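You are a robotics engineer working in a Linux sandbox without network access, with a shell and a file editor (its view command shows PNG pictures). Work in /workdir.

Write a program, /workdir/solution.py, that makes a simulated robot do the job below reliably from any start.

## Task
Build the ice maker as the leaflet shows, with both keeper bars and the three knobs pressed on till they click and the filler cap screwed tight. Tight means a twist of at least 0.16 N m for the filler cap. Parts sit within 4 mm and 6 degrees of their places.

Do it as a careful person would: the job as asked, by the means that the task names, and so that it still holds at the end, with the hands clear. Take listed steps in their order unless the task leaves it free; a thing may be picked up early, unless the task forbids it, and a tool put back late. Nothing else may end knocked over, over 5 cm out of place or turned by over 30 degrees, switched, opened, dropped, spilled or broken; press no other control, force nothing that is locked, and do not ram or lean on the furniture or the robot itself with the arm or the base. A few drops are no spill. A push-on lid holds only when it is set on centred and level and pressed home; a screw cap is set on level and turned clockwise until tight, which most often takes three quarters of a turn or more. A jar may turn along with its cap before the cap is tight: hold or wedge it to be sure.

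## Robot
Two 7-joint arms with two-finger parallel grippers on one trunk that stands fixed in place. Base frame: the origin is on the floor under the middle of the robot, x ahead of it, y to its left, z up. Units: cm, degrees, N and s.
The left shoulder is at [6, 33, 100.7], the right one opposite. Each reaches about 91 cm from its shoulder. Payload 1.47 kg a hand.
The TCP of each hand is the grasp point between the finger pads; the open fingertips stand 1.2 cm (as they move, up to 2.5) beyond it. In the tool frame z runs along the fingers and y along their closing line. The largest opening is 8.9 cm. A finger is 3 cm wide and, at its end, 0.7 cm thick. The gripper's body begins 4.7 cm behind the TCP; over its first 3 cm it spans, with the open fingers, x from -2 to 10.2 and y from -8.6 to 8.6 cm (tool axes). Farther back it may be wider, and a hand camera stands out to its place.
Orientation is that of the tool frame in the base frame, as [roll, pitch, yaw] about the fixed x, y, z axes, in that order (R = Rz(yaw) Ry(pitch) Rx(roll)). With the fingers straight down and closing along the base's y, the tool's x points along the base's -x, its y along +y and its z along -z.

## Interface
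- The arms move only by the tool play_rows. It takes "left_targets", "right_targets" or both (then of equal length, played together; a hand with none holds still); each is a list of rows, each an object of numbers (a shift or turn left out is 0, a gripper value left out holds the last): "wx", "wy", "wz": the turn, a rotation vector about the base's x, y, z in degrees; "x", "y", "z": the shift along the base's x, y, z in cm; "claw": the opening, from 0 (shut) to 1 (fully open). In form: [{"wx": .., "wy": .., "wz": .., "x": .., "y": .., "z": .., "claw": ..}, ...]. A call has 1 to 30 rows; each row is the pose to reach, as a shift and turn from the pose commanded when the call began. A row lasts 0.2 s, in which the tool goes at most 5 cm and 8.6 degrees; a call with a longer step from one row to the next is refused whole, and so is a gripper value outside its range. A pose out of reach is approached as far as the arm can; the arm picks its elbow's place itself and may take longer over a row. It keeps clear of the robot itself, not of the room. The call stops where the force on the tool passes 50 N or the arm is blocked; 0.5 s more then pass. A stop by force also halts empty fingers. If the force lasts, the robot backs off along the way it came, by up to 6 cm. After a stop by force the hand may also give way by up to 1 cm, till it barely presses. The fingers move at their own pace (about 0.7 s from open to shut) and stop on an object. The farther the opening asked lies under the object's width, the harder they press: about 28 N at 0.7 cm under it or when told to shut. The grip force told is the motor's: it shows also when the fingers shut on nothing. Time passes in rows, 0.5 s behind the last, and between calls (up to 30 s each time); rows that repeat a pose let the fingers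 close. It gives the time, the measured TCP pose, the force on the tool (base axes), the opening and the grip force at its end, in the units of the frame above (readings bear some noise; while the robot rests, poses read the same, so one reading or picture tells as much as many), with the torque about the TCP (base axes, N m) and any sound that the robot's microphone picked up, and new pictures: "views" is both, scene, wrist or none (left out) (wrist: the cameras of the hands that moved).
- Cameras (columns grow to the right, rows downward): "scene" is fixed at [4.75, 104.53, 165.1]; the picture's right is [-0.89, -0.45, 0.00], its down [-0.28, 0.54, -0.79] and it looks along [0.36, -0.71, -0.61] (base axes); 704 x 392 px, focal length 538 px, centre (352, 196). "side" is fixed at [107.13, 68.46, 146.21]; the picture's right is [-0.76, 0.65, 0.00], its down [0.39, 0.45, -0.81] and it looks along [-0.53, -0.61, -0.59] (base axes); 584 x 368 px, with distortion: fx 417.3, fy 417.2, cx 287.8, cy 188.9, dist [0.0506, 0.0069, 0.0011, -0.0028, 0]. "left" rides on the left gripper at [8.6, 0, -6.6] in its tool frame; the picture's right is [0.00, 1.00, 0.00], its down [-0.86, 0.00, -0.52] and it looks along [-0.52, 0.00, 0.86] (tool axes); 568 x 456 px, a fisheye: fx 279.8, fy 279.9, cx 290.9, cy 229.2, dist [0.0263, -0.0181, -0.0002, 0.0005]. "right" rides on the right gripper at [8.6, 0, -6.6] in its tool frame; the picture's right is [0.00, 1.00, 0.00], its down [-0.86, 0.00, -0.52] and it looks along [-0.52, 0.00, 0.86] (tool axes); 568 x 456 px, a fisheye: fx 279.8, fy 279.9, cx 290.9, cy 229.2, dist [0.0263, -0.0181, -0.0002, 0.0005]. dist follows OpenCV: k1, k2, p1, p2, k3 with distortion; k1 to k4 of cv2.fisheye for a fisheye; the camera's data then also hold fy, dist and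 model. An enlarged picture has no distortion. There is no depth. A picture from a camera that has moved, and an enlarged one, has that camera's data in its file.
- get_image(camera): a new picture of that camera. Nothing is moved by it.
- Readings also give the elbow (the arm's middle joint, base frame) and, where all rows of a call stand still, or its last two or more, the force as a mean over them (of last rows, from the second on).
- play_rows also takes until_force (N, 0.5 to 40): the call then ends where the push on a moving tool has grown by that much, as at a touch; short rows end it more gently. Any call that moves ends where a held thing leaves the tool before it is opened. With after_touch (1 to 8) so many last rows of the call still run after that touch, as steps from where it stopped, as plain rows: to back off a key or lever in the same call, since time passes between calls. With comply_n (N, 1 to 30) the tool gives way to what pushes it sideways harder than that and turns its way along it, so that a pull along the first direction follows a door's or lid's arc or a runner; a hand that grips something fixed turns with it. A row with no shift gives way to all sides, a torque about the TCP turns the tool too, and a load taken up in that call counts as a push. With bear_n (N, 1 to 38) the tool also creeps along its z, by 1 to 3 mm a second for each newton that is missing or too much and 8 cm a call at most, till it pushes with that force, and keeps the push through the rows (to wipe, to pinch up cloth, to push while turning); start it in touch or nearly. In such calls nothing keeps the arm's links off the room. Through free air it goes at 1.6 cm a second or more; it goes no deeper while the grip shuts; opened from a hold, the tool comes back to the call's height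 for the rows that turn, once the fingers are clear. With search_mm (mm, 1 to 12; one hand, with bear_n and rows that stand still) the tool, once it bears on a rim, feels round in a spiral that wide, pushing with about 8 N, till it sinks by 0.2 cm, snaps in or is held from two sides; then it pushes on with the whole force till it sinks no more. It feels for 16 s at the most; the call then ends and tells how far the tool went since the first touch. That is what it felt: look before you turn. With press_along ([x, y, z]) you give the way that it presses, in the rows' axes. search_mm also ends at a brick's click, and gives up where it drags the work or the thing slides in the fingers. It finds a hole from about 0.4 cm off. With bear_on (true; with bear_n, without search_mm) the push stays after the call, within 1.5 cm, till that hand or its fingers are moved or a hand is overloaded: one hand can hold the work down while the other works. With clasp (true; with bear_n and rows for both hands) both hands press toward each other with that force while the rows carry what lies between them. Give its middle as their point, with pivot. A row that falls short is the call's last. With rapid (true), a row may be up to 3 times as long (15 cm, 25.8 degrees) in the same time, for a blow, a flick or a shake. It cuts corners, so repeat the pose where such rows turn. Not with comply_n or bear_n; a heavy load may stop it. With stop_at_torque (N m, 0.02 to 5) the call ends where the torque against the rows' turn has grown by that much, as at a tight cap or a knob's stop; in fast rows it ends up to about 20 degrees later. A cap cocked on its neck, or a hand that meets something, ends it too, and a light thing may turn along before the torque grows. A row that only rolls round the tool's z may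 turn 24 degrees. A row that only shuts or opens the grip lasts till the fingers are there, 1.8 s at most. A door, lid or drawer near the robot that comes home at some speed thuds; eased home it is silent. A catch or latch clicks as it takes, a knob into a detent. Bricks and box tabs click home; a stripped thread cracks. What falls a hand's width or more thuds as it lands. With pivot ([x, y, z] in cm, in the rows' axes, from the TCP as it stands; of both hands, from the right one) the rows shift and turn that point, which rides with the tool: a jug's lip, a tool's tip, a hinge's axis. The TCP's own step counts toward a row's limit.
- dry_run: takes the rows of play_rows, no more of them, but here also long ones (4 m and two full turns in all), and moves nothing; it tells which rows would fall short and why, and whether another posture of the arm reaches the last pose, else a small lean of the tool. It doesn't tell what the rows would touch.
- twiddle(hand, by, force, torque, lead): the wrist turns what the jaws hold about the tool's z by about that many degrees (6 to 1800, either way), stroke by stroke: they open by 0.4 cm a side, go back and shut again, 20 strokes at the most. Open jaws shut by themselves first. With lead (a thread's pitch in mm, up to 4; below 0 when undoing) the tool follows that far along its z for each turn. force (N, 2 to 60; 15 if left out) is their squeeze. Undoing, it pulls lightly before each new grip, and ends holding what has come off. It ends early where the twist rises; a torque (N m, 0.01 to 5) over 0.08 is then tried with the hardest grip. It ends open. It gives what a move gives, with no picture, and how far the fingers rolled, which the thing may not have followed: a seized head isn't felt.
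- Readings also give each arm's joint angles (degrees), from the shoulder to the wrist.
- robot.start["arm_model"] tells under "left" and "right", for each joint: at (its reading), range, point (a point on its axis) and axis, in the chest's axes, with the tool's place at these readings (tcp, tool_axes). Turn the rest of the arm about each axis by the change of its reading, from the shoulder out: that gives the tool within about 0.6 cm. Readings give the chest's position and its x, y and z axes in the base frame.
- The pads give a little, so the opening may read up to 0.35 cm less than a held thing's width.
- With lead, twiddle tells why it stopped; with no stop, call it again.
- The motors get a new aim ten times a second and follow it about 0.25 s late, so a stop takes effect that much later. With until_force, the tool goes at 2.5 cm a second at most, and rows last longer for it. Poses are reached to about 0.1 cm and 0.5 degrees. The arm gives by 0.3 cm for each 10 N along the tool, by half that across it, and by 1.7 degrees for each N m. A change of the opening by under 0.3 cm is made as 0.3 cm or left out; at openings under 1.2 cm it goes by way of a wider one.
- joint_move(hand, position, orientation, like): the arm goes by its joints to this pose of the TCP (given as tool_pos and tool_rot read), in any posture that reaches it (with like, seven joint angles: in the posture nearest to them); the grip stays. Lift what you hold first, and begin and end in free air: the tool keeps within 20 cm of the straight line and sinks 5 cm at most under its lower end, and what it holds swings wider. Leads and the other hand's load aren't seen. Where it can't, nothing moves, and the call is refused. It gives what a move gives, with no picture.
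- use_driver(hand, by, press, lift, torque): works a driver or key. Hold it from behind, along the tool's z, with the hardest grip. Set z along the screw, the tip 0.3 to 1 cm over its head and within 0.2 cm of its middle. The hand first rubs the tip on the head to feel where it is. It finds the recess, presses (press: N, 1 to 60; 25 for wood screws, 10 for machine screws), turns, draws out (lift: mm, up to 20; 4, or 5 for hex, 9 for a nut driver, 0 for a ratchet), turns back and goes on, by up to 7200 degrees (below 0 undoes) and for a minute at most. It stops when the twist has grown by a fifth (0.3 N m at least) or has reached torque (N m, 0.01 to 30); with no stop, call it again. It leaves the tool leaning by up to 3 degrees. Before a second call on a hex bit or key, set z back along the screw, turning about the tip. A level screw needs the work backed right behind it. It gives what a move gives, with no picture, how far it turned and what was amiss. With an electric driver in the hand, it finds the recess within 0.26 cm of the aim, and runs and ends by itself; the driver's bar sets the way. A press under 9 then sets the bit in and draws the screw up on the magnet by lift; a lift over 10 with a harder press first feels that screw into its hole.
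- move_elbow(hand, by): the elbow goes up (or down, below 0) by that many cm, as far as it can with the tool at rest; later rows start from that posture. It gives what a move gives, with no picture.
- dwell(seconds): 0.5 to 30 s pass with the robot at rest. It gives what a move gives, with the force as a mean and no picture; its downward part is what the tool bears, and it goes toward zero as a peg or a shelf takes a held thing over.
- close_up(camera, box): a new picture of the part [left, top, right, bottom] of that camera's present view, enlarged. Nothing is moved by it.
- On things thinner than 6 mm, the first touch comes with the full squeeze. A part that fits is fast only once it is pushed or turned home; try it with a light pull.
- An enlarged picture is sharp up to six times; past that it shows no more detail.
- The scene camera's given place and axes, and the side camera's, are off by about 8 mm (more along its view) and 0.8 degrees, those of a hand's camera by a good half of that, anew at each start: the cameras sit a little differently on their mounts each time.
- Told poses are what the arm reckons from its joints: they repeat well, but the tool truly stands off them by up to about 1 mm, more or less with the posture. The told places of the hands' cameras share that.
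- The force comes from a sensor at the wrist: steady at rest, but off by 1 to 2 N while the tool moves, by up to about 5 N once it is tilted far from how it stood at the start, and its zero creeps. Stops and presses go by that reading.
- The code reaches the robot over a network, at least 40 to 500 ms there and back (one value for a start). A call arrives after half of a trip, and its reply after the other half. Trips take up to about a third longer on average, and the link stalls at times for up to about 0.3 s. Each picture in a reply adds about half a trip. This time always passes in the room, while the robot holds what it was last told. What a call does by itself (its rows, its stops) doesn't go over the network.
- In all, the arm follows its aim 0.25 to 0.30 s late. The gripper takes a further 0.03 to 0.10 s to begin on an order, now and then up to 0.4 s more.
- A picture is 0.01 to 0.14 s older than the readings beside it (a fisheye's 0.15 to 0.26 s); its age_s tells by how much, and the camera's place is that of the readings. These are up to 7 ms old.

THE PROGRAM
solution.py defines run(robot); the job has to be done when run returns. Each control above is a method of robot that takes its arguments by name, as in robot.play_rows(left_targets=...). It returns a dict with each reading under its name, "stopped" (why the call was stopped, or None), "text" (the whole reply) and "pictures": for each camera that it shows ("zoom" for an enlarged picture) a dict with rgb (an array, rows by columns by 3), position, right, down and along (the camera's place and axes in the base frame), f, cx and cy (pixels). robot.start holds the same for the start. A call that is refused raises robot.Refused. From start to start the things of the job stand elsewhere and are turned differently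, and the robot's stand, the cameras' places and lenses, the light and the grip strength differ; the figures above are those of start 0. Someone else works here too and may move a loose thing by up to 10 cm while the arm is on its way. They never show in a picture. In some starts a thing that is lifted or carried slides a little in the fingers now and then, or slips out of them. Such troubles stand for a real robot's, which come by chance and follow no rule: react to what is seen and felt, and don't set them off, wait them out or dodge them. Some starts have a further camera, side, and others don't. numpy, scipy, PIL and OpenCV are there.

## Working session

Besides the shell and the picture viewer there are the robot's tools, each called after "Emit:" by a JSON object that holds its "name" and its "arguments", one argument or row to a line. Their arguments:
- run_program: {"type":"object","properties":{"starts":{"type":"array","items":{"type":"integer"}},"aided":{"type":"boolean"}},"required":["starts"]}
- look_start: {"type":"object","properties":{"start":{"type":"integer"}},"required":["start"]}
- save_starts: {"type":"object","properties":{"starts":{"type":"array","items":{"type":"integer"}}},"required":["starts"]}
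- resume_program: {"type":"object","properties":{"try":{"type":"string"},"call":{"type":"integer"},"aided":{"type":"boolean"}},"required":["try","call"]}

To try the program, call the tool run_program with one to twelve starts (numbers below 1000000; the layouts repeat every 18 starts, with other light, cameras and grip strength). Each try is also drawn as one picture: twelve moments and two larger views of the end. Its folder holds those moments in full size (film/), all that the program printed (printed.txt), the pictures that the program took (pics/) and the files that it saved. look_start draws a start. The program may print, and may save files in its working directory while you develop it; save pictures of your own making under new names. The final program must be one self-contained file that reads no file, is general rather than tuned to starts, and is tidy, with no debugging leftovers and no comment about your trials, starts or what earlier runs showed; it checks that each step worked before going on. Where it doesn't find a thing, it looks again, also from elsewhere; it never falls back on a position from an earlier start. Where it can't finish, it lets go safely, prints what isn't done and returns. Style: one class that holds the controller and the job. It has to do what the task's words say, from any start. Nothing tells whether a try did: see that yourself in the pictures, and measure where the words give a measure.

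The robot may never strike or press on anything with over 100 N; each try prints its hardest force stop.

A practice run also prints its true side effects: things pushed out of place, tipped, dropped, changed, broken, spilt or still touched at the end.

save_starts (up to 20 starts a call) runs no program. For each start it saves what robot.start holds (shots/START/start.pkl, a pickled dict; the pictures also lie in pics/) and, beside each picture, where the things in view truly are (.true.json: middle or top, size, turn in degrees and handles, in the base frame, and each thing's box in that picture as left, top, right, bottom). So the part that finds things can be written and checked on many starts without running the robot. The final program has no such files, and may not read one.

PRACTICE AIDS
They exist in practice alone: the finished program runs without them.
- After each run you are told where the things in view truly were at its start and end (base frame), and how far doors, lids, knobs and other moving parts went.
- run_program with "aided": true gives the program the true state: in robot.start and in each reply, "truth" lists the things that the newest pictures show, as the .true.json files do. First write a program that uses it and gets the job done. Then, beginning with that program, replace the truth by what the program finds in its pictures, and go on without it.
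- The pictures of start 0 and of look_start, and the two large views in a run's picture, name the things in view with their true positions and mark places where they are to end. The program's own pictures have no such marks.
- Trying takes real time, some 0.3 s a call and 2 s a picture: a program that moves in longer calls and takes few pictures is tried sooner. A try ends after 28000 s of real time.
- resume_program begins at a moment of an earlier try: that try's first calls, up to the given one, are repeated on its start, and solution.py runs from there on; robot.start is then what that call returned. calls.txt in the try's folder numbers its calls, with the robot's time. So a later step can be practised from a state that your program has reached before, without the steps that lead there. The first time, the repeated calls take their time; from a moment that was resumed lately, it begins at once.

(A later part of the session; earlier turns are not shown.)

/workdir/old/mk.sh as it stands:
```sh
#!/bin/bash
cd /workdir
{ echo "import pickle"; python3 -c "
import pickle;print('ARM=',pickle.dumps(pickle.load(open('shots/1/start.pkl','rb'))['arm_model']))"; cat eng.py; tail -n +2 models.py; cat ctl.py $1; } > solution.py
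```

```bash
cd /workdir && n=$(grep -n "> bring cover" runs/029_start130/log.txt | head -1 | cut -d: -f1); sed -n "$((n-8)),$((n+60))p" runs/029_start130/log.txt | cut -c1-210
```

```text
   c311 play_ l [47.34, 27.24, 83.18] [179.9, 20.1, 90.4] F[-0.1, 0.0, 0.1] T[0.0, 0.0, 0.02] w3.95 q[-51, 5, 51, 138, 24, 39, 71] e[35, 129] t621  
   c312 play_ r [46.8, 1.64, 98.1] [-179.9, -0.5, 90.6] F[-0.6, -0.4, 0.4] T[0.06, -0.08, -0.01] w0.00 q[-77, -35, 100, 98, 36, 77, -74] e[-14, 124] t623  
   c313 joint r [53.39, 13.1, 98.03] [-180.0, -19.8, 90.2] F[-0.8, -0.4, 1.0] T[0.0, -0.11, -0.04] w0.00 q[-100, -43, 118, 78, 57, 74, -76] e[-12, 120] t625  
   c314 play_ r [53.37, 13.18, 96.34] [-179.9, -20.3, 90.4] F[-0.7, -0.3, 0.7] T[0.0, -0.09, -0.03] w8.89 q[-100, -43, 118, 80, 58, 72, -77] e[-12, 120] t626  
    fit#43 asm at [53.38, 14.02, 74.01] [-0.0, -0.0, 0.4] moved [-0.01, 0.06, -0.0] [-0.0, -0.0, 0.0] a0.91 n959 t1.00 kNone s1.20
   c316 play_ r [53.36, 13.14, 98.06] [-179.9, -20.3, 90.4] F[-0.6, -0.5, 0.4] T[0.04, -0.07, -0.04] w8.89 q[-100, -43, 118, 78, 57, 74, -76] e[-12, 120] t628  
   c317 joint r [42.01, -30.05, 103.97] [179.9, 0.0, 0.0] F[-0.2, -0.6, 0.5] T[0.09, -0.03, 0.0] w8.89 q[-73, -50, 53, 124, 37, 91, -31] e[-12, 121] t630  
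   c318 play_ r [41.97, -29.95, 104.0] [180.0, -0.2, 0.0] F[-0.5, -0.5, 0.5] T[0.06, -0.07, -0.01] w8.89 q[-72, -50, 52, 124, 38, 91, -31] e[-12, 121] t631  
> bring cover [0.0, 0.0, 10.2, 0]
> examine cover [69.4, 40.3, 74.3, 80] [53.4, 14.0, 91.2, 0]
   c319 play_ l [47.34, 27.26, 98.09] [179.7, 19.9, 90.4] F[0.0, 0.2, 0.0] T[-0.03, 0.01, 0.02] w3.95 q[-53, -15, 47, 126, 33, 70, 69] e[27, 129] t633  
   c320 joint l [66.43, 40.8, 98.01] [179.9, 0.3, -10.5] F[-0.2, 0.2, 0.0] T[-0.01, -0.02, 0.01] w3.95 q[-26, 30, 27, 76, -13, 76, -10] e[39, 123] t636  
   c321 play_ l [66.35, 40.88, 85.83] [-179.9, -0.1, -10.4] F[-0.1, 0.0, 0.3] T[0.02, -0.01, 0.01] w6.47 q[-26, 35, 24, 89, -16, 58, -8] e[40, 121] t638  
    fit#44 cover at [69.08, 40.66, 74.21] [0.1, 0.1, 80.0] moved [-0.28, 0.39, -0.12] [0.1, 0.1, 0.4] a0.51 n314 t1.00 k0.12 s0.80
   c323 play_ l [65.37, 34.82, 87.86] [-179.9, -0.1, -10.4] F[-0.2, 0.0, -0.2] T[0.02, -0.01, 0.02] w6.47 q[-22, 30, 26, 93, -15, 59, -2] e[38, 123] t640  
    REJECTED    fit#45 cover at [69.22, 40.06, 74.2] [1.0, -1.0, 79.8] moved [-0.13, -0.21, -0.13] [1.4, -0.2, 0.2] a0.52 n342 t1.00 k0.16 s0.82
   c325 play_ l [65.31, 34.85, 97.99] [-179.9, -0.2, -10.4] F[-0.2, 0.3, -0.5] T[-0.03, -0.03, 0.02] w6.47 q[-22, 26, 26, 83, -12, 73, -4] e[37, 125] t643  
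   c326 joint l [63.53, 40.21, 98.06] [179.9, -19.9, 0.0] F[-0.1, -0.9, 0.6] T[0.16, 0.04, 0.07] w6.47 q[-65, 14, 60, 112, -15, 41, 2] e[39, 128] t645  
   c327 play_ l [63.47, 40.33, 96.85] [-179.9, -20.2, -0.1] F[-0.3, -0.8, 0.4] T[0.14, 0.01, 0.07] w8.89 q[-64, 15, 59, 113, -16, 39, 3] e[40, 128] t646  
  spot#46 [('cover', [62.9, 42.2, 74.8], 79, 1.33)]
> examine cover [62.9, 42.2, 74.8, 79] [53.4, 14.0, 91.2, 0]
   c329 play_ l [63.54, 40.32, 98.03] [180.0, -20.2, 0.0] F[-0.4, -0.6, 0.4] T[0.12, 0.0, 0.07] w8.89 q[-64, 14, 60, 112, -15, 41, 2] e[39, 128] t650  
   c330 joint l [60.02, 42.82, 98.09] [-179.8, 0.0, -11.2] F[-0.2, 0.2, 0.3] T[-0.02, -0.02, 0.01] w8.89 q[-46, 18, 42, 95, -13, 70, -12] e[40, 127] t652  
   c331 play_ l [59.92, 42.74, 86.19] [179.5, 0.1, -11.7] F[-0.3, 0.2, 0.2] T[-0.02, -0.04, 0.01] w6.47 q[-43, 26, 37, 106, -19, 54, -9] e[42, 125] t653  
    fit#47 cover at [62.87, 42.14, 74.77] [-0.0, 0.1, 78.7] moved [-0.03, -0.07, -0.03] [-0.0, 0.1, 0.1] a0.95 n315 t1.00 k0.97 s1.29
   c333 play_ l [62.88, 42.19, 84.26] [-179.8, 0.0, -11.3] F[0.1, 0.0, 0.1] T[0.01, 0.02, 0.02] w6.47 q[-38, 32, 35, 99, -22, 54, -5] e[42, 122] t655  
   c334 play_ l [62.88, 42.13, 79.31] [-179.8, -0.1, -11.2] F[-0.1, 0.0, 0.1] T[0.01, -0.01, 0.01] w6.47 q[-38, 37, 33, 101, -27, 49, -3] e[43, 121] t659 {'until_force': 5} 
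   c335 play_ l [62.88, 42.17, 79.33] [-179.8, -0.1, -11.2] F[-0.4, -0.1, 0.0] T[0.13, 0.02, 0.02] w4.21 q[-38, 37, 33, 101, -27, 49, -3] e[43, 121] t661  
   c336 play_ l [53.36, 24.0, 95.74] [-179.9, 0.0, -89.4] F[-0.3, 0.0, -1.3] T[-0.01, -0.04, 0.02] w4.21 q[-58, 9, 72, 115, -9, 62, -71] e[35, 129] t668  
   c337 play_ l [53.29, 19.95, 95.8] [-179.7, -0.3, -89.4] F[-0.1, -0.2, -1.3] T[0.02, -0.01, 0.02] w4.21 q[-52, 12, 71, 113, -12, 63, -64] e[36, 128] t669  
> aim [0.0, 0.0, 10.2, 0]
   c338 play_ l [53.38, 20.11, 95.78] [-179.8, -0.3, -89.4] F[-0.5, 0.2, -1.3] T[-0.02, -0.07, 0.02] w4.21 q[-51, 12, 71, 113, -12, 63, -64] e[36, 129] t670 {'until_force': 6} 
    fit#48 cover at [53.36, 20.07, 91.26] [-0.3, 0.2, 0.4] moved [0.02, -0.02, 0.04] [-0.2, 0.1, -0.0] a0.86 n344 t1.00 k0.72 s1.20
    fit#48 cover at [53.36, 20.07, 91.26] [-0.3, 0.2, 0.4] moved [0.01, -0.02, 0.04] [-0.2, 0.1, -0.0] a0.86 n344 t1.00 k0.69 s1.20
    fit#48 cover at [53.36, 20.07, 91.26] [-0.3, 0.2, 0.4] moved [0.01, -0.02, 0.04] [-0.2, 0.1, -0.0] a0.86 n344 t1.00 k0.69 s1.20
  HELD [0.02, 0.03, 4.52] [127.2, -126.9, 0.4]
    fit#48 asm at [53.24, 14.11, 73.98] [0.0, 0.0, 0.5] moved [-0.14, 0.09, -0.03] [0.0, 0.0, 0.1] a0.93 n560 t1.00 kNone s1.21
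   c340 play_ l [53.26, 14.11, 90.9] [-179.6, 0.3, -89.7] F[-0.3, 0.1, -1.3] T[-0.01, -0.05, 0.01] w4.21 q[-35, 21, 63, 113, -23, 59, -51] e[36, 127] t673  
   c341 play_ l [53.23, 14.14, 91.0] [-179.5, -0.1, -89.2] F[0.1, 0.2, -1.2] T[-0.03, 0.02, 0.02] w4.21 q[-36, 21, 63, 113, -22, 58, -51] e[36, 127] t674  
   c342 play_ l [53.24, 14.15, 90.91] [-179.6, 0.3, -89.7] F[-0.3, 0.1, -1.3] T[0.0, -0.04, 0.02] w4.21 q[-35, 21, 63, 113, -23, 59, -51] e[36, 127] t675  
   c343 play_ l [53.28, 14.14, 89.35] [-179.9, 0.2, -89.5] F[-0.2, 0.0, -0.9] T[-0.08, -0.07, 0.06] w4.21 q[-34, 23, 61, 113, -24, 57, -50] e[37, 126] t678 {'until_force': 4} ["stopped in row 9 (left hand): the
  LOWER rest 0.61 rel [0.01, 0.03, 10.81]
   c344 play_ l [53.26, 13.77, 89.04] [-179.7, 0.2, -88.8] F[1.4, 1.8, 4.3] T[-0.01, -0.2, 0.24] w4.21 q[-32, 22, 60, 114, -24, 56, -49] e[36, 126] t696 {'bear_n': 8, 'search_mm': 3} ['the left tool went since 
   c345 play_ l [53.19, 13.78, 89.03] [-179.6, 0.2, -88.8] F[-0.2, 0.1, 0.0] T[-0.02, -0.04, 0.02] w6.53 q[-32, 22, 60, 114, -24, 56, -49] e[36, 126] t698  
   c346 play_ l [53.13, 13.64, 93.84] [-179.8, -0.1, -89.3] F[-0.4, 0.1, 0.3] T[-0.01, -0.06, 0.01] w6.53 q[-35, 18, 63, 110, -18, 62, -53] e[35, 127] t699  
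   c347 play_ l [53.23, 17.14, 95.62] [-179.5, 0.0, -89.1] F[0.0, -0.1, 0.0] T[0.03, -0.01, 0.02] w6.53 q[-42, 12, 65, 111, -13, 63, -60] e[35, 128] t700  
> check_seat  cover [0.0, 0.0, 10.2, 0]
    fit asm None
    fit#49 cover at [53.2, 13.78, 84.18] [0.1, 0.1, -0.3] moved [-0.05, -0.33, -0.04] [0.1, 0.1, -0.8] a0.95 n326 t1.00 k1.0 s1.28
    fit#49 cover at [53.19, 13.78, 84.18] [0.1, 0.1, -0.3] moved [-0.05, -0.33, -0.04] [0.1, 0.1, -0.8] a0.95 n326 t1.00 k1.0 s1.32
cover: it does not sit in its place
> recover 
   c349 play_ l [53.23, 17.11, 95.63] [-179.5, 0.0, -89.2] F[-0.2, 0.0, 0.1] T[0.01, -0.03, 0.02] w8.03 q[-42, 12, 65, 111, -13, 63, -60] e[35, 128] t702  
> find_frame 
   c350 play_ l [53.23, 17.08, 98.09] [-179.5, 0.0, -89.2] F[-0.4, 0.2, -0.1] T[-0.01, -0.06, 0.02] w8.03 q[-43, 10, 66, 109, -10, 66, -62] e[34, 129] t703  
   c351 joint l [47.42, 14.11, 98.0] [-180.0, -20.0, -0.1] F[-0.3, -0.9, 0.4] T[0.16, 0.01, 0.08] w8.03 q[68, -18, -37, 135, -30, 45, 48] e[39, 129] t706  
   c352 play_ l [47.4, 14.16, 96.85] [-180.0, -20.0, -0.1] F[-0.1, -0.8, 0.3] T[0.13, 0.03, 0.08] w8.89 q[67, -17, -37, 136, -30, 43, 49] e[38, 129] t708  
   c354 play_ l [47.42, 14.14, 98.07] [-180.0, -20.0, -0.1] F[-0.3, -0.8, 0.1] T[0.14, -0.01, 0.07] w8.89 q[67, -18, -37, 135, -30, 45, 48] e[39, 129] t711  
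   c355 joint l [43.7, 6.01, 100.85] [-179.9, -20.1, -0.1] F[-0.3, -0.8, 0.2] T[0.14, 0.0, 0.07] w8.89 q[89, -19, -44, 128, -33, 55, 62] e[38, 129] t713  
   c356 play_ l [43.68, 6.0, 100.89] [-180.0, -20.1, -0.1] F[-0.3, -0.8, 0.3] T[0.13, 0.0, 0.07] w8.89 q[89, -19, -44, 128, -33, 55, 62] e[39, 129] t714  
   c358 joint l [43.62, 23.96, 100.85] [179.9, -20.1, -0.3] F[-0.3, -0.5, 0.3] T[0.11, 0.0, 0.06] w8.89 q[36, -33, -18, 145, -21, 49, 31] e[41, 127] t719  
   c359 play_ l [43.73, 24.0, 100.86] [180.0, -20.0, 0.3] F[-0.3, -0.6, 0.3] T[0.13, 0.01, 0.08] w8.89 q[36, -33, -18, 145, -21, 49, 31] e[41, 127] t720  
   c361 joint l [59.72, 5.99, 100.91] [-179.9, -19.8, 0.0] F[-0.1, -0.5, 0.6] T[0.1, 0.04, 0.06] w8.89 q[-15, 17, 50, 100, -29, 54, 47] e[32, 127] t725  
   c362 play_ l [59.61, 5.96, 100.81] [-179.9, -19.9, -0.1] F[-0.4, -0.9, 0.4] T[0.15, 0.0, 0.09] w8.89 q[-15, 17, 50, 100, -29, 54, 47] e[32, 127] t726  
   c364 joint l [59.64, 23.97, 100.88] [180.0, -20.2, -0.2] F[-0.4, -1.2, 0.4] T[0.19, 0.0, 0.1] w8.89 q[-79, 13, 95, 116, -24, 46, 27] e[38, 129] t731  
   c365 play_ l [59.68, 24.01, 100.85] [180.0, -19.9, 0.1] F[-0.3, -1.0, 0.3] T[0.16, -0.01, 0.09] w8.89 q[-79, 13, 94, 116, -24, 47, 27] e[38, 129] t732  
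   c367 joint l [43.67, 41.96, 100.82] [-179.9, -20.1, -0.2] F[-0.2, -0.7, -0.2] T[0.12, 0.01, 0.08] w8.89 q[7, -34, -20, 145, -10, 47, -6] e[36, 127] t738  
   c368 play_ l [43.65, 42.01, 100.92] [-179.9, -19.6, 0.4] F[-0.3, -0.8, 0.2] T[0.14, 0.01, 0.07] w8.89 q[6, -34, -20, 145, -9, 47, -6] e[36, 127] t739  
   c370 joint l [59.64, 42.0, 100.9] [179.9, -20.0, 0.0] F[-0.5, -0.4, 0.5] T[0.08, -0.01, 0.06] w8.89 q[78, -12, -84, 117, -12, 44, -1] e[39, 129] t744  
```

```bash
cd /workdir && ls && wc -l p1_geometry.py p2_vision.py p3_job.py dbg.py && cat mk.sh
```

```text
ag.py
clean.py
ctx.sh
dbg.py
dev.py
e1.py
e2.py
e3.py
ed.py
elb.py
ev.sh
fit1.pkl
fr.py
geo.py
gh.py
gs.py
held.pkl
kc.py
ke.py
kin.py
kn.py
ks.py
land.py
lc.sh
lg.sh
m1.py
m2.py
m_a.txt
m_b.txt
mk.sh
mkk.py
mock.py
old
p1_geometry.py
p2_vision.py
p3_job.py
pics
raw.py
ref.py
runs
sc.py
sh2.sh
sheet.py
shots
show_truth.py
sim2.py
sim_elb.py
sl.py
solution.py
st.py
st2.py
start0
t.png
t1.py
t10.py
t11.py
t2.py
t3.py
t4.py
t5.py
t6.py
t7.py
t8.py
t9.py
ta.py
tc.py
tf.py
tf2.py
th.py
tl.py
v
   332 p1_geometry.py
   323 p2_vision.py
  1270 p3_job.py
   154 dbg.py
  2079 total
#!/bin/bash
cd /workdir
cat p1_geometry.py p2_vision.py p3_job.py > clean.py
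if [ "$1" = final ]; then cp clean.py solution.py; else cat clean.py dbg.py > solution.py; fi
python -c "import solution" && wc -l clean.py
```

```bash
cd /workdir && cat p1_geometry.py
```

```text
"""Builds the ice maker: drawer, trays, keeper bars, knobs, cover, strainer and filler cap.

Every part has an edge model, which is searched for and fitted in the pictures of the hand
cameras. Poses are 4x4 matrices; units are cm, degrees and N.
"""
from types import SimpleNamespace as Record

import cv2
import numpy as np
from scipy.optimize import least_squares
from scipy.spatial.transform import Rotation

# ---------------------------------------------------------------------------- geometry

X, Y, Z = np.eye(3)
inv = np.linalg.inv
norm = np.linalg.norm


def vec(*values):
    return np.array(values, float)


def unit(v):
    return v / np.maximum(norm(v, axis=-1, keepdims=True), 1e-9)


def pose(place=(0, 0, 0), turn=(0, 0, 0)):
    """The pose (or stack of poses) with this place and rotation vector."""
    place, turn = np.broadcast_arrays(np.array(place, float), np.array(turn, float))
    m = np.zeros(place.shape[:-1] + (4, 4))
    m[..., :3, :3] = Rotation.from_rotvec(turn.copy(), degrees=True).as_matrix()
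    m[..., :3, 3] = place
    m[..., 3, 3] = 1
    return m


def turn_of(m):
    return Rotation.from_matrix(m[:3, :3]).as_rotvec(degrees=True)


def yaw_of(m):
    return np.degrees(np.arctan2(m[1, 0], m[0, 0]))


def heading_of(tool):
    return np.degrees(np.arctan2(-tool[0, 1], tool[1, 1]))


def angle_between(u, v):
    return np.degrees(np.arccos(np.clip(unit(u) @ unit(v), -1, 1)))


def carried(m, points):
    return np.asarray(points, float) @ m[:3, :3].T + m[:3, 3]


def shifted(m, shift):
    return pose(shift) @ m


def raised_to(m, height):
    return shifted(m, Z * max(0, height - m[2, 3]))


def levelled(m, height=None):
    return pose((*m[:2, 3], m[2, 3] if height is None else height), Z * yaw_of(m))


def spun(m, yaw):
    """The pose turned about the upright through its own place."""
    return pose(m[:3, 3], Z * yaw) @ shifted(m, -m[:3, 3])


def gap(a, b):
    """Distance and angle between two poses."""
    return norm(a[:3, 3] - b[:3, 3]), norm(turn_of(b @ inv(a)))


def is_near(a, b, distance, angle):
    return all(np.less(gap(a, b), (distance, angle)))


def between(a, b, share):
    m = pose(turn=turn_of(b @ inv(a)) * share) @ a
    m[:3, 3] = a[:3, 3] + (b[:3, 3] - a[:3, 3]) * share
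    return m


def downward(place, heading, lean=0):
    """A tool pose, fingers down, with the camera looking toward `heading`.

    A positive lean tips the fingers toward the side that the camera rides on.
    """
    return pose(place, Z * heading) @ pose(turn=Y * (180 + lean))


def rectangle(x0, x1, y0, y1, z=0):
    """Points about a centimetre apart that fill a level rectangle."""
    xs, ys = (np.linspace(a, b, round(b - a) + 1) for a, b in ((x0, x1), (y0, y1)))
    return vec(*[(x, y, z) for x in xs for y in ys])


def swivel(joints):
    """How far (radians) the elbow is swung from upright round the line from shoulder to wrist."""
    along = unit(joints[4] - joints[0])
    up, elbow = unit(Z - along * along[2]), joints[3] - joints[0]
    return np.arctan2(elbow @ np.cross(up, along), elbow @ up)


# ---------------------------------------------------------------------------- part models
# An edge point is a row (place, tangent, bulge). With a bulge it stands for the outline of a
# rod of that radius round the place. A solid is a convex set of rows (normal, offset).

def line(a, b, bulge=0.0, pitch=0.25):
    a, b = vec(*a), vec(*b)
    n = max(1, int(norm(b - a) / pitch + 0.4))
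    places = a + (b - a) * ((np.arange(n) + 0.5) / n)[:, None]
    return np.c_[places, np.tile(unit(b - a), (n, 1)), np.full(n, bulge)]


def rod(a, b, radius, pitch=0.25):
    return np.r_[line(a, b, radius, pitch), line(a, b, -radius, pitch)]


def ring(centre, radius, axis=Z, n=32):
    u = unit(np.cross(axis, X if abs(axis[0]) < 0.5 else Y))
    v = np.cross(axis, u)
    a = (np.arange(n)[:, None] + 0.5) * 2 * np.pi / n
    return np.c_[vec(*centre) + radius * (np.cos(a) * u + np.sin(a) * v),
                 np.cos(a) * v - np.sin(a) * u, np.zeros(n)]


def rim(hx, hy, z, corner, bulges=(0,)):
    """The four sides of a level rectangle, short of its corners. A bulge above 0 is outward."""
    sides = [((s * hx, s * (corner - hy), z), (s * hx, s * (hy - corner), z)) for s in (-1, 1)]
    sides += [((s * (hx - corner), s * hy, z), (s * (corner - hx), s * hy, z)) for s in (-1, 1)]
    return np.concatenate([line(a, b, bulge) for a, b in sides for bulge in bulges])


def box(x0, x1, y0, y1, z0, z1):
    corners = vec((x0, y0, z0), (x1, y1, z1))
    return np.c_[np.r_[np.eye(3), -np.eye(3)], np.r_[corners.max(0), -corners.min(0)]]


def drum(a, b, radius):
    a, b = vec(*a), vec(*b)
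    axis = unit(b - a)
    normals = ring((0, 0, 0), 1, axis, 16)[:, :3]
    return np.r_[np.c_[normals, normals @ a + 0.98 * radius],
                 [np.r_[axis, axis @ b], np.r_[-axis, -axis @ a]]]


def model(edges, solids, colour, marks, key=(), halo=0.0, is_busy=False):
    """`marks` are points that show the colour, and `halo` is a distance from the middle at which
    it does not show. `key` edges tell which way round a part lies. On a busy part, ribs and
    shading give faint edges everywhere."""
    rows = np.concatenate([*edges, *key])
    is_key = np.arange(len(rows)) >= sum(len(e) for e in edges)
    return Record(edges=rows, key=is_key, solids=solids, colour=colour, halo=halo, is_busy=is_busy,
                  marks=np.concatenate(marks)[:, :3])


def frame_model():
    """Origin under the middle; the drawer opening faces -y."""
    edges, marks = [], []
    solids = [box(-10.6, 10.6, -6.2, 7, 0, 0.5), box(-10.6, 10.6, 6.6, 7, 0, 7.9)]
    for s in (-1, 1):
        solids += [box(s * 10.2, s * 10.6, -7, 7, 0, 12),
                   box(-10.6, 10.6, s * 5.6, s * 7, 5.4, 7.9)]
        edges += [line((s * x, -6.8, z), (s * x, 6.8, z))
                  for x, z in ((10.6, 12), (10.2, 12), (10.6, 0))]
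        edges += [line((-10.2, s * 5.6, 5.4), (10.2, s * 5.6, 5.4)),
                  line((-10.6, s * 7, 0), (10.6, s * 7, 0))]
        marks += [line((-9, s * 6.3, 7), (9, s * 6.3, 7), pitch=2)]
        for t in (-1, 1):
            edges += [line((s * 10.6, t * 7, 0.2), (s * 10.6, t * 7, 11.7)),
                      line((s * 10.2, t * 7, 9.5), (s * 10.2, t * 7, 11.7)),
                      rod((t * 3.3, s * 6.3, 9.3), (t * 3.3, s * 6.3, 9.85), 0.3, 0.15)]
            for a, b in ((0.68, 5.92), (7.28, 10.2)):
                solids.append(box(t * a, t * b, s * 5.6, s * 7, 7.9, 9.2))
                edges += [line((t * (a + 0.1), s * y, 9.2), (t * (b - 0.1), s * y, 9.2))
                          for y in (5.6, 7)]
            for x in (-6.6, 0, 6.6):
                edges.append(line((x + t * 0.68, s * 5.7, 9.2), (x + t * 0.68, s * 6.9, 9.2)))
                edges += [line((x + t * 0.43, s * y, 8.1), (x + t * 0.43, s * y, 8.9))
                          for y in (5.6, 7)]
    edges.append(line((-10.2, -7, 5.4), (10.2, -7, 5.4)))
    return model(edges, solids, "plain", marks)


def drawer_model():
    """Origin under the middle of the bin; the handle is at -y."""
    handle = [rod((s * 2.39, -7.89, 1.6), (s * 2.39, -7.89, 2.7), 0.1) for s in (-1, 1)]
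    for z in (1.4, 2.95):
        handle.append(rod((-2.1, -7.89, z), (2.1, -7.89, z), 0.1))
        handle += [rod((s * 2.39, -7.6, z), (s * 2.39, -6.75, z), 0.1) for s in (-1, 1)]
    solids = [box(-2.49, 2.49, -7.89, -6.6, 1.4, 2.95), box(-2.39, 2.39, -7.99, -6.6, 1.4, 2.95),
              box(-2.39, 2.39, -7.89, -6.6, 1.3, 3.05)]
    edges = [rim(9.98, 6.59, 4.35, 0.8), rim(9.7, 6.31, 4.3, 0.5), rim(9.72, 6.37, 0.23, 0.8)]
    return model(edges, solids, "blue", [line((-2, -7.4, 2.6), (2, -7.4, 2.6), pitch=0.5)], handle)


def tray_model():
    """Origin under the middle of the cups; the long shaft points to -y."""
    lip = rim(2.715, 5.22, 2.12, 0.7, (0.095, -0.095))
    edges = [lip[abs(lip[:, 0]) > 0.8], rim(2.35, 4.8, 0.05, 0.6, (0.1,)),
             rod((0, -7, 1.77), (0, -5.75, 1.77), 0.4), rod((0, 5.75, 1.77), (0, 6.8, 1.77), 0.4),
             ring((0, 6.92, 1.77), 0.37, Y, 10), rod((0, -2.2, 3.32), (0, 2.2, 3.32), 0.21)]
    for s in (-1, 1):
        edges += [rod((0, s * 2.3, 2.35), (0, s * 2.3, 3.15), 0.21),
                  rod((0, s * 2.8, 1.98), (0, s * 4.8, 1.98), 0.21),
                  ring((0, s * 5.42, 1.77), 0.68, Y, 12)]
        edges += [rod((s * 0.45, y, 1.95), (s * 2.2, y, 1.95), 0.13) for y in (-2.6, 0, 2.6)]
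    key = [rod((0, -9, 1.77), (0, -7.3, 1.77), 0.4), ring((0, -9.18, 1.77), 0.37, Y, 10)]
    solids = [box(-2.5, 2.5, -4.9, 4.9, 0.1, 1), box(-2.63, 2.63, -5.13, 5.13, 1, 1.76),
              box(-0.17, 0.17, -2.4, 2.4, 0, 3.36), box(-0.17, 0.17, -5.3, 5.3, 0, 2),
              drum((0, -9.18, 1.77), (0, -5.3, 1.77), 0.4),
              drum((0, 5.3, 1.77), (0, 6.92, 1.77), 0.4)]
    marks = [line((x, -4, 1.5), (x, 4, 1.5), pitch=2) for x in (-1.5, 1.5)]
    marks.append(line((0, -9, 1.77), (0, -7.2, 1.77), pitch=0.4))
    return model(edges, solids, "blue", marks, key)


def shaft_model():
    """The sides of a tray's long shaft, which stay in place whichever way the tray has play."""
    return model([rod((0, -8.8, 1.77), (0, -7.2, 1.77), 0.4, 0.12)], [], "blue", [[(0, -8, 1.77)]])


def bar_model():
    """Origin under the middle; the bar runs along x and its holes along z."""
    edges = [line((-9.87, y, z), (9.87, y, z)) for y in (-0.72, 0.72) for z in (-0.01, 1.21)]
    key = [ring((x, 0, 1.21), 0.32, Z, 12) for x in (-3.3, 3.3)]
    for x in (-10.02, 10.02):
        key += [line((x, y, 0.1), (x, y, 1.1), pitch=0.1) for y in (-0.72, 0.72)]
        key += [line((x, -0.6, z), (x, 0.6, z), pitch=0.1) for z in (-0.01, 1.21)]
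    return model(edges, [box(-10.02, 10.02, -0.72, 0.72, -0.01, 1.21)], "plain",
                 [line((-9.7, 0.4, 0.8), (9.7, 0.4, 0.8), pitch=0.4)], key)


def knob_model():
    """Origin in the middle; the bore opens toward +y, and a seam runs round the other end."""
    edges = [rod((0, -0.6, 0), (0, 0.9, 0), 1.38, 0.12), ring((0, -1.1, 0), 1.18, Y)]
    edges += [ring((0, y, 0), 1.38, Y) for y in (-0.9, -0.48, 1.11)]
    solids = [drum((0, -0.9, 0), (0, 1.11, 0), 1.38), drum((0, -1.1, 0), (0, 1.1, 0), 1.17)]
    return model(edges, solids, "blue", [ring((0, y, 0), 0.7, Y, 4) for y in (-0.5, 0.5)],
                 [ring((0, 1.11, 0), 0.61, Y, 16)], halo=2.2, is_busy=True)


def cover_model():
    """Origin in the middle of the skirt's lower edge."""
    edges = [rim(10.73, 7.13, 1.8, 0.6, (0.285,)), rim(11, 7.4, 0, 0.7),
             rod((0, 0, 2.3), (0, 0, 3.7), 2.1), ring((0, 0, 4), 2.09)]
    solids = [box(-11, 11, -7.4, 7.4, 0, 1.8), box(-10.73, 10.73, -7.13, 7.13, 0, 2.08),
              drum((0, 0, 2), (0, 0, 4), 2.09)]
    return model(edges, solids, "plain", [ring((0, 0, 2), 5.5, Z, 10)], [ring((0, 0, 4), 1.64)])


def strainer_model():
    """Origin under the basket; the stem points up."""
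    edges = [ring((0, 0, 1.73), 1.97, Z, 64), ring((0, 0, 1.5), 1.97, Z, 40),
             ring((0, 0, 1.73), 1.34, Z, 40), ring((0, 0, 0.1), 1.55, Z, 48),
             rod((0, 0, 0.3), (0, 0, 1.4), 1.55, 0.15)]
    key = [rod((0, 0, 1.8), (0, 0, 2.8), 0.51, 0.15), ring((0, 0, 2.94), 0.46, Z, 16)]
    solids = [drum((0, 0, 1.5), (0, 0, 1.73), 1.97), drum((0, 0, 0.1), (0, 0, 1.73), 1.55),
              drum((0, 0, 1.73), (0, 0, 2.94), 0.48)]
    return model(edges, solids, "green", [ring((0, 0, 1.7), 1.65, Z, 10)], key)


def cap_model():
    """Origin in the middle of the open end."""
    edges = [rod((0, 0, 0.3), (0, 0, 2.6), 2.5, 0.15), ring((0, 0, 0), 2.5, Z, 48),
             ring((0, 0, 2.86), 2.5, Z, 48), ring((0, 0, 3.08), 2.31, Z, 48)]
    solids = [drum((0, 0, 0), (0, 0, 2.86), 2.5), drum((0, 0, 0), (0, 0, 3.08), 2.31)]
    return model(edges, solids, "blue", [ring((0, 0, 2.5), 1.8, Z, 10)],
                 [ring((0, 0, 0), 2.13, Z, 48)], halo=3.6)


def placed(shape, m):
    """The model of a part that lies at this pose."""
    edges = np.c_[carried(m, shape.edges[:, :3]), shape.edges[:, 3:6] @ m[:3, :3].T,
                  shape.edges[:, 6]]
    solids = [(solid * (1, 1, 1, -1)) @ inv(m) * (1, 1, 1, -1) for solid in shape.solids]
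    return model([edges[~shape.key]], solids, shape.colour, [carried(m, shape.marks)],
                 [edges[shape.key]], shape.halo, shape.is_busy)


def joined(members, fillers=()):
    """One model from several. Fillers only hide; without them the first gives the colour."""
    solids = [solid for member in [*members, *fillers] for solid in member.solids]
    marks = members[0].marks[:0] if fillers else members[0].marks
    return model([member.edges for member in members], solids, members[0].colour, [marks])


# ---------------------------------------------------------------------------- the hand

FULL_OPENING = 8.9
CAMERA_MOUNT = pose((8.6, 0, -6.6), Y * -31.1) @ pose(turn=Z * 90)


def fingertip(opening):
    """How far the fingertips stand beyond the TCP."""
    return 2.5 - 1.3 * (opening / FULL_OPENING) ** 2.5


def hand_solids(opening):
    """What hides things from the hand's own camera, in tool axes."""
    half, tip = opening / 2, fingertip(opening)
    solids = [box(-2, 2.6, -4.5, 4.5, -9, -4.7)]
    for s in (-1, 1):
        solids += [box(-1.5, 1.5, s * half, s * (half + 0.75), -3, tip),
                   box(-1.5, 1.5, s * half, s * (half + 1.3), -3, tip - 1.8),
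                   box(-1.8, 1.8, s * half, s * (half + 2.8), -5, tip - 4)]
    return solids


def hand_outline(opening, closed):
    """Points over the hand's leading faces, in tool axes, that must stay clear while it grips."""
    half, tip, body = opening / 2, fingertip(closed), 6.6 + opening / 4.5
    side = np.r_[rectangle(-1.5, 1.5, half, half + 0.8, tip),
                 rectangle(-1.5, 1.5, half + 1.3, half + 1.3, tip - 2),
                 rectangle(-1.8, 1.8, half + 2.6, half + 2.6, -2)]
    return np.r_[side, side * (1, -1, 1), rectangle(-2, 2, -body, body, -4.7),
                 rectangle(3, 5, -4.5, 4.5, -4.7), rectangle(6, 10.2, -2.5, 2.5, -4.7),
                 rectangle(11.5, 11.5, -2.5, 2.5, -7)]


def clearance(points, solids):
    return min((points @ s[:, :3].T - s[:, 3]).max(1).min() for s in solids)
```

```bash
cd /workdir && cat p2_vision.py
```

```text
# ---------------------------------------------------------------------------- vision

BINS = 8  # edge directions told apart; one more map holds a colour


def make_view(picture, tool, mount, opening):
    image = cv2.GaussianBlur(picture["rgb"].astype(np.float32), (0, 0), 0.7)
    grain = np.median(contrast(image[:, 1:] - image[:, :-1], image[:, 1:]))
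    return Record(image=image, f=picture["f"], centre=vec(picture["cx"], picture["cy"]),
                  tool=tool, camera=tool @ mount, opening=opening,
                  faint=max(0.006, 1.2 * grain))


def project(view, points):
    local = (points - view.camera[:3, 3]) @ view.camera[:3, :3]
    return view.centre + view.f * local[..., :2] / np.maximum(local[..., 2:], 1e-3)


def sample(image, pixels):
    pixels = pixels.astype(np.float32)
    return cv2.remap(image, pixels[..., 0], pixels[..., 1], cv2.INTER_LINEAR,
                     borderMode=cv2.BORDER_REPLICATE)


def contrast(change, colour):
    return norm(change, axis=-1) / (norm(colour, axis=-1) + 60)


def blueness(image):
    return (image[..., 2] - image[..., 0]) / (image[..., 2] + image[..., 0] + 10)


def has_colour(image, colour):
    """How well each pixel shows the colour, from 0 to 1."""
    red, green, blue = np.moveaxis(image, -1, 0)
    if colour == "blue":
        level = (blueness(image) - 0.1) / 0.1
    elif colour == "green":
        level = ((green - np.maximum(red, blue)) / (green + 10) - 0.08) / 0.1
    else:
        level = (0.24 - abs(blueness(image))) / 0.08
    return np.clip(level, 0, 1)


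def feature_maps(image, colour):
    """Edge strength by direction of the edge's normal, and the colour, each from 0 to 1."""
    gx, gy = cv2.Sobel(image, -1, 1, 0) / 8, cv2.Sobel(image, -1, 0, 1) / 8
    u = cv2.GaussianBlur((gx * gx - gy * gy).sum(2), (0, 0), 0.7)
    v = cv2.GaussianBlur((2 * gx * gy).sum(2), (0, 0), 0.7)
    size = np.hypot(u, v) + 1e-6
    strength = size / (norm(image, axis=2) + 60) ** 2
    strength = strength / (strength + 0.02 ** 2)
    maps = [strength * np.clip((u * np.cos(a) + v * np.sin(a)) / size, 0, 1) ** 2
            for a in np.arange(BINS) * 2 * np.pi / BINS]
    return np.array(maps + [has_colour(image, colour)], np.float32)


def direction_bin(tangent):
    normal = np.arctan2(tangent[..., 0], -tangent[..., 1])
    return np.round(normal * BINS / np.pi).astype(int) % BINS


def widened(maps, radius):
    """The maps made tolerant of a shift by this many pixels."""
    radius = max(1, round(radius))
    disc = cv2.getStructuringElement(cv2.MORPH_ELLIPSE, (2 * radius + 1,) * 2)
    edges = [cv2.GaussianBlur(cv2.dilate(m, disc), (0, 0), 0.7 * radius) for m in maps[:BINS]]
    return np.array(edges + [cv2.GaussianBlur(maps[BINS], (0, 0), 0.7 * radius)])


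def hidden(points, eye, solids, grow):
    """Which points have one of the solids, grown by that much, between them and the eye."""
    out = np.zeros(len(points), bool)
    for solid in solids:
        room = solid[:, 3] + grow - points @ solid[:, :3].T
        rate = (eye - points) @ solid[:, :3].T
        t = room / np.where(abs(rate) < 1e-9, 1e-9, rate)
        enter = np.where(rate < 0, t, 0).max(1)
        out |= enter < np.where(rate >= 0, t, 1).min(1).clip(None, 1)
    return out


def in_sight(view, points, blockers):
    """Which points are in the picture and not behind the hand or a (solids, pose, grow)."""
    eye = view.camera[:3, 3]
    pixels = project(view, points)
    seen = ((pixels > 4) & (pixels < vec(*view.image.shape[1::-1]) - 5)).all(1)
    for solids, m, grow in [(hand_solids(view.opening), view.tool, 0.12), *blockers]:
        back = inv(m)
        seen[seen] = ~hidden(carried(back, points[seen]), carried(back, eye), solids, grow)
    return seen


def outline(edges, m, eye):
    """Places and tangents of a model's edge points as they show from the eye."""
    places, tangents, bulge = carried(m, edges[:, :3]), edges[:, 3:6] @ m[:3, :3].T, edges[:, 6:]
    toward = eye - places
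    toward -= tangents * (toward * tangents).sum(1, keepdims=True)
    distance = norm(toward, axis=1, keepdims=True) + 1e-9
    toward /= distance
    sine = np.clip(bulge / distance, -0.9, 0.9)
    offset = np.cross(tangents, toward) * np.sqrt(1 - sine ** 2) + toward * sine
    return places + bulge * offset, tangents


def visible_edges(view, shape, m, others):
    eye = view.camera[:3, 3]
    places, tangents = outline(shape.edges, m, eye)
    blockers = [(shape.solids, m, -0.04)] + [(o.solids, at, 0.05) for o, at in others]
    across = abs((unit(places - eye) * tangents).sum(1)) < 0.93
    return np.flatnonzero(across & in_sight(view, places, blockers))


def visible_marks(view, shape, m, others):
    marks = carried(m, shape.marks)
    return marks[in_sight(view, marks, [(o.solids, at, 0.05) for o, at in others])]


def nearest_edges(view, places, tangents, reach):
    """For each model point its normal in the picture, the offset of the edge along that normal
    (pixels, within reach) and that edge's strength."""
    pixels = project(view, places)
    along = unit(project(view, places + 0.01 * tangents) - pixels)
    normals = along[:, ::-1] * (-1, 1)
    offsets = np.arange(-reach - 1, reach + 1.01, 0.5)
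    rays = pixels[:, None] + offsets[None, :, None] * normals[:, None]
    profile = sum(sample(view.image, rays + k * along[:, None]) for k in (-1.5, 0, 1.5)) / 3
    slope = contrast(profile[:, 2:] - profile[:, :-2], profile[:, 1:-1])
    before, here, after = slope[:, :-2], slope[:, 1:-1], slope[:, 2:]
    strength = np.clip(here / view.faint - 1, 0, None)
    strength = strength / (strength + 4) * ((here > before) & (here >= after))
    offsets = offsets[2:-2]
    best = np.arange(len(places)), (strength * np.exp(-1.4 * (offsets / reach) ** 2)).argmax(1)
    a, b, c = before[best], here[best], after[best]
    fine = 0.25 * np.clip((a - c) / np.minimum(a - 2 * b + c, -1e-9), -1, 1)
    return normals, offsets[best[1]] + fine, strength[best]


def pixel_size(view, m):
    """Centimetres to a pixel at a pose's place."""
    return max(6, (m[:3, 3] - view.camera[:3, 3]) @ view.camera[:3, 2]) / view.f


def displaced(guess, axes, offset):
    """The guess (or a stack) shifted along and turned about these axes by six numbers."""
    return axes @ pose(offset[..., :3], offset[..., 3:]) @ inv(axes) @ guess


def rough_offsets(view, shape, guess, spread, axes, others):
    """A few likely offsets from the guess, by a random search that narrows in rounds."""
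    index = visible_edges(view, shape, guess, others)
    if len(index) < 12:
        return []
    random = np.random.default_rng(0)
    places, tangents = outline(shape.edges[random.permutation(index)[:140]], guess,
                               view.camera[:3, 3])
    layer = direction_bin(project(view, places + 0.01 * tangents) - project(view, places))
    marks = visible_marks(view, shape, guess, others)
    weights = np.r_[np.full(len(places), 1 / len(places)),
                    np.full(len(marks), 0.3 / max(1, len(marks)))]
    layer = np.r_[layer, np.full(len(marks), BINS)]
    points = carried(inv(guess), np.r_[places, marks])
    half = cv2.resize(view.image, None, fx=0.5, fy=0.5, interpolation=cv2.INTER_AREA)
    maps = feature_maps(half, shape.colour)
    lever = np.sqrt((norm(places - axes[:3, 3], axis=1) ** 2).mean())
    per_cm = np.repeat([1, np.degrees(1 / lever)], 3)

    def scores(offsets, tolerant):
        poses = displaced(guess, axes, offsets)
        moved = points @ poses[:, :3, :3].transpose(0, 2, 1) + poses[:, None, :3, 3]
        pixels = np.clip(project(view, moved) / 2 + 0.25, 0, vec(*half.shape[1::-1]) - 1)
        columns, rows = np.moveaxis(pixels.astype(int), -1, 0)
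        prior = 0.01 * ((offsets / spread) ** 2).sum(1)
        return tolerant[layer, rows, columns] @ weights - prior

    offsets = random.normal(size=(3000, 6)) * spread
    offsets[0] = 0
    for tolerance in (0.2, 0.12, 0.06):
        tolerant = widened(maps, tolerance / pixel_size(view, guess) / 2)
        for _ in range(2):
            best = offsets[np.argsort(-scores(offsets, tolerant))[:40]]
            step = np.minimum(0.5 * spread, tolerance * per_cm)
            children = np.repeat(best, 20, axis=0) + random.normal(size=(800, 6)) * step
            offsets = np.r_[best, children]
    kept = []
    for offset in best:
        if all(norm((offset - other) / per_cm) > 0.25 for other in kept):
            kept.append(offset)
    return kept[:3]


def polish(view, shape, guess, spread, axes, others, offset):
    """Least-squares fit of the model's edges to the picture's, and how well they then agree."""
    eye = view.camera[:3, 3]
    size = pixel_size(view, guess)
    slack = max(1.1, 0.04 / size)
    for step, reach in enumerate(np.array([5, 4, 3, 2.5, 2, 2, 2]) * slack):
        m = displaced(guess, axes, offset)
        if step % 3 == 0:
            index = visible_edges(view, shape, m, others)
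            if len(index) < 12:
                return None
        places, tangents = outline(shape.edges[index], m, eye)
        normals, miss, strength = nearest_edges(view, places, tangents, round(reach))
        pixels = project(view, places)
        pull = np.stack([((project(view, places + 1e-4 * e) - pixels) * normals).sum(1) / 1e-4
                         for e in np.eye(3)], 1)
        twist = np.radians(np.cross(places - carried(axes, offset[:3]), pull))
        jacobian = np.c_[pull @ axes[:3, :3], twist @ axes[:3, :3]]
        weight = strength / (1 + (miss / (0.3 * reach)) ** 2)
        weight *= min(1, 40 / (weight.sum() + 1e-9)) / (0.5 * slack) ** 2
        certainty = jacobian.T @ (jacobian * weight[:, None])
        offset = offset + np.linalg.solve(certainty + np.diag(spread ** -2),
                                          jacobian.T @ (weight * miss) - offset / spread ** 2)
    m = displaced(guess, axes, offset)
    agrees = (abs(miss) < slack) & (strength > 0.08)
    key = agrees[shape.key[index]].mean() if shape.key[index].sum() > 5 else None
    marks = visible_marks(view, shape, m, others)
    tint = has_colour(sample(view.image, project(view, marks)[None]), shape.colour).mean() \
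        if len(marks) else 1.0
    bonus = 0.5 * (strength * agrees).mean() - 0.22 if shape.is_busy else 0.1 * (key or 0)
    if shape.halo:
        middle = carried(m, shape.marks.mean(0))
        halo = project(view, ring(middle, shape.halo, unit(eye - middle), 12)[:, :3])
        tint -= has_colour(sample(view.image, halo[None]), shape.colour).mean()
    match = agrees.sum() / (len(index) + 10) - 0.005 * ((offset / spread) ** 2).sum()
    return Record(pose=m, offset=offset, agreement=agrees.mean(), count=len(index), tint=tint,
                  key=key, certainty=certainty, match=match, score=match + 0.3 * tint + bonus)


def best_of(fits):
    return max(filter(None, fits), key=lambda found: found.score, default=None)


def favoured(*fits):
    """The first of the fits, unless the edges of a later one match clearly better."""
    best = None
    for found in filter(None, fits):
        if best is None or found.match > best.match + 0.05:
            best = found
    return best


def fit(view, shape, guess, spread, others=(), axes=None):
    """The best fit of a model near a guess, or None if too little of it is in sight.

    `spread` tells how far off the guess may be: three shifts along and three turns about `axes`
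    (the base's axes at the guess's place unless given). `others` are (model, pose) in the way.
    """
    axes = pose(guess[:3, 3]) if axes is None else axes
    spread = vec(*spread)

    def best_from(offsets):
        return best_of(polish(view, shape, guess, spread, axes, others, o) for o in offsets)

    best = best_from(rough_offsets(view, shape, guess, spread, axes, others))
    if best is None or not 0.4 < best.agreement < 0.9:
        return best
    nudges = np.diag(np.minimum(spread, 0.12))[np.argsort(-spread[:3], kind="stable")[:2]]
    return best_of([best, best_from(best.offset + np.r_[nudges, -nudges])])


def table_grid(centre, radius, height, cell):
    """Points of a level square grid: rows run along y and columns along x."""
    steps = np.arange(-radius, radius, cell)
    x, y = np.meshgrid(centre[0] + steps, centre[1] + steps)
    return np.dstack([x, y, np.full_like(x, height)])


def scan(view, shape, rest, centre, radius, yaws, count):
    """The likeliest poses of a part that lies as `rest` does, at any place and of these yaws.

    The picture is laid out flat at each height at which the model has level edges, and the
    model's points are summed there for all places at once.
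    """
    cell, margin = 0.25, 56
    places, tangents = outline(shape.edges, rest, rest[:3, 3] + Z * 60)
    back = inv(rest)
    usable = ~hidden(carried(back, places), carried(back, rest[:3, 3] + Z * 60), shape.solids,
                     -0.04) & (abs(tangents[:, 2]) < 0.7)
    index = np.random.default_rng(0).permutation(np.flatnonzero(usable))[:110]
    marks = carried(rest, shape.marks)
    points = np.r_[places[index], marks] - rest[:3, 3] * (1, 1, 0)
    weights = np.r_[np.full(len(index), 1 / len(index)), np.full(len(marks), 0.4 / len(marks))]
    if shape.halo:
        points = np.r_[points, ring(points[len(index):].mean(0), shape.halo, Z, 12)[:, :3]]
        weights = np.r_[weights, np.full(12, -0.05)]
    heights = np.round(points[:, 2])
    maps = {}
    for height in np.unique(heights):
        grid = table_grid(centre, radius, points[heights == height, 2].mean(), cell / 2)
        pixels = project(view, grid)
        inside = ((pixels > 0) & (pixels < view.image.shape[1::-1])).all(2)
        layers = widened(feature_maps(sample(view.image, pixels), shape.colour), 1) * inside
        maps[height] = np.pad(layers[:, ::2, ::2], ((0, 0), (margin,) * 2, (margin,) * 2))
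    grid = grid[::2, ::2]
    n = len(grid)
    best, best_yaw = np.zeros((n, n), np.float32), np.zeros((n, n))
    for yaw in yaws:
        spin = pose(turn=Z * yaw)
        cells = np.round(carried(spin, points)[:, :2] / cell).astype(int) + margin
        layers = np.r_[direction_bin(carried(spin, tangents[index])),
                       np.full(len(points) - len(index), BINS)]
        total = np.zeros((n, n), np.float32)
        for (column, row), height, layer, weight in zip(cells, heights, layers, weights):
            cv2.scaleAdd(maps[height][layer, row:row + n, column:column + n], weight, total, total)
        best_yaw[total > best] = yaw
        best = np.maximum(best, total)
    peaks = np.argwhere((best == cv2.dilate(best, np.ones((13, 13)))) & (best > 0.5))
    peaks = sorted(map(tuple, peaks), key=lambda peak: -best[peak])[:count]
    level = shifted(rest, rest[:3, 3] * (-1, -1, 0))
    return [pose(grid[peak] * (1, 1, 0), Z * best_yaw[peak]) @ level for peak in peaks]


def distinct(things, apart):
    """The records by falling score, without those that lie this near to a better one."""
    kept = []
    for thing in sorted(things, key=lambda t: -t.score):
        if all(norm((thing.pose - other.pose)[:2, 3]) > apart for other in kept):
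            kept.append(thing)
    return kept
```

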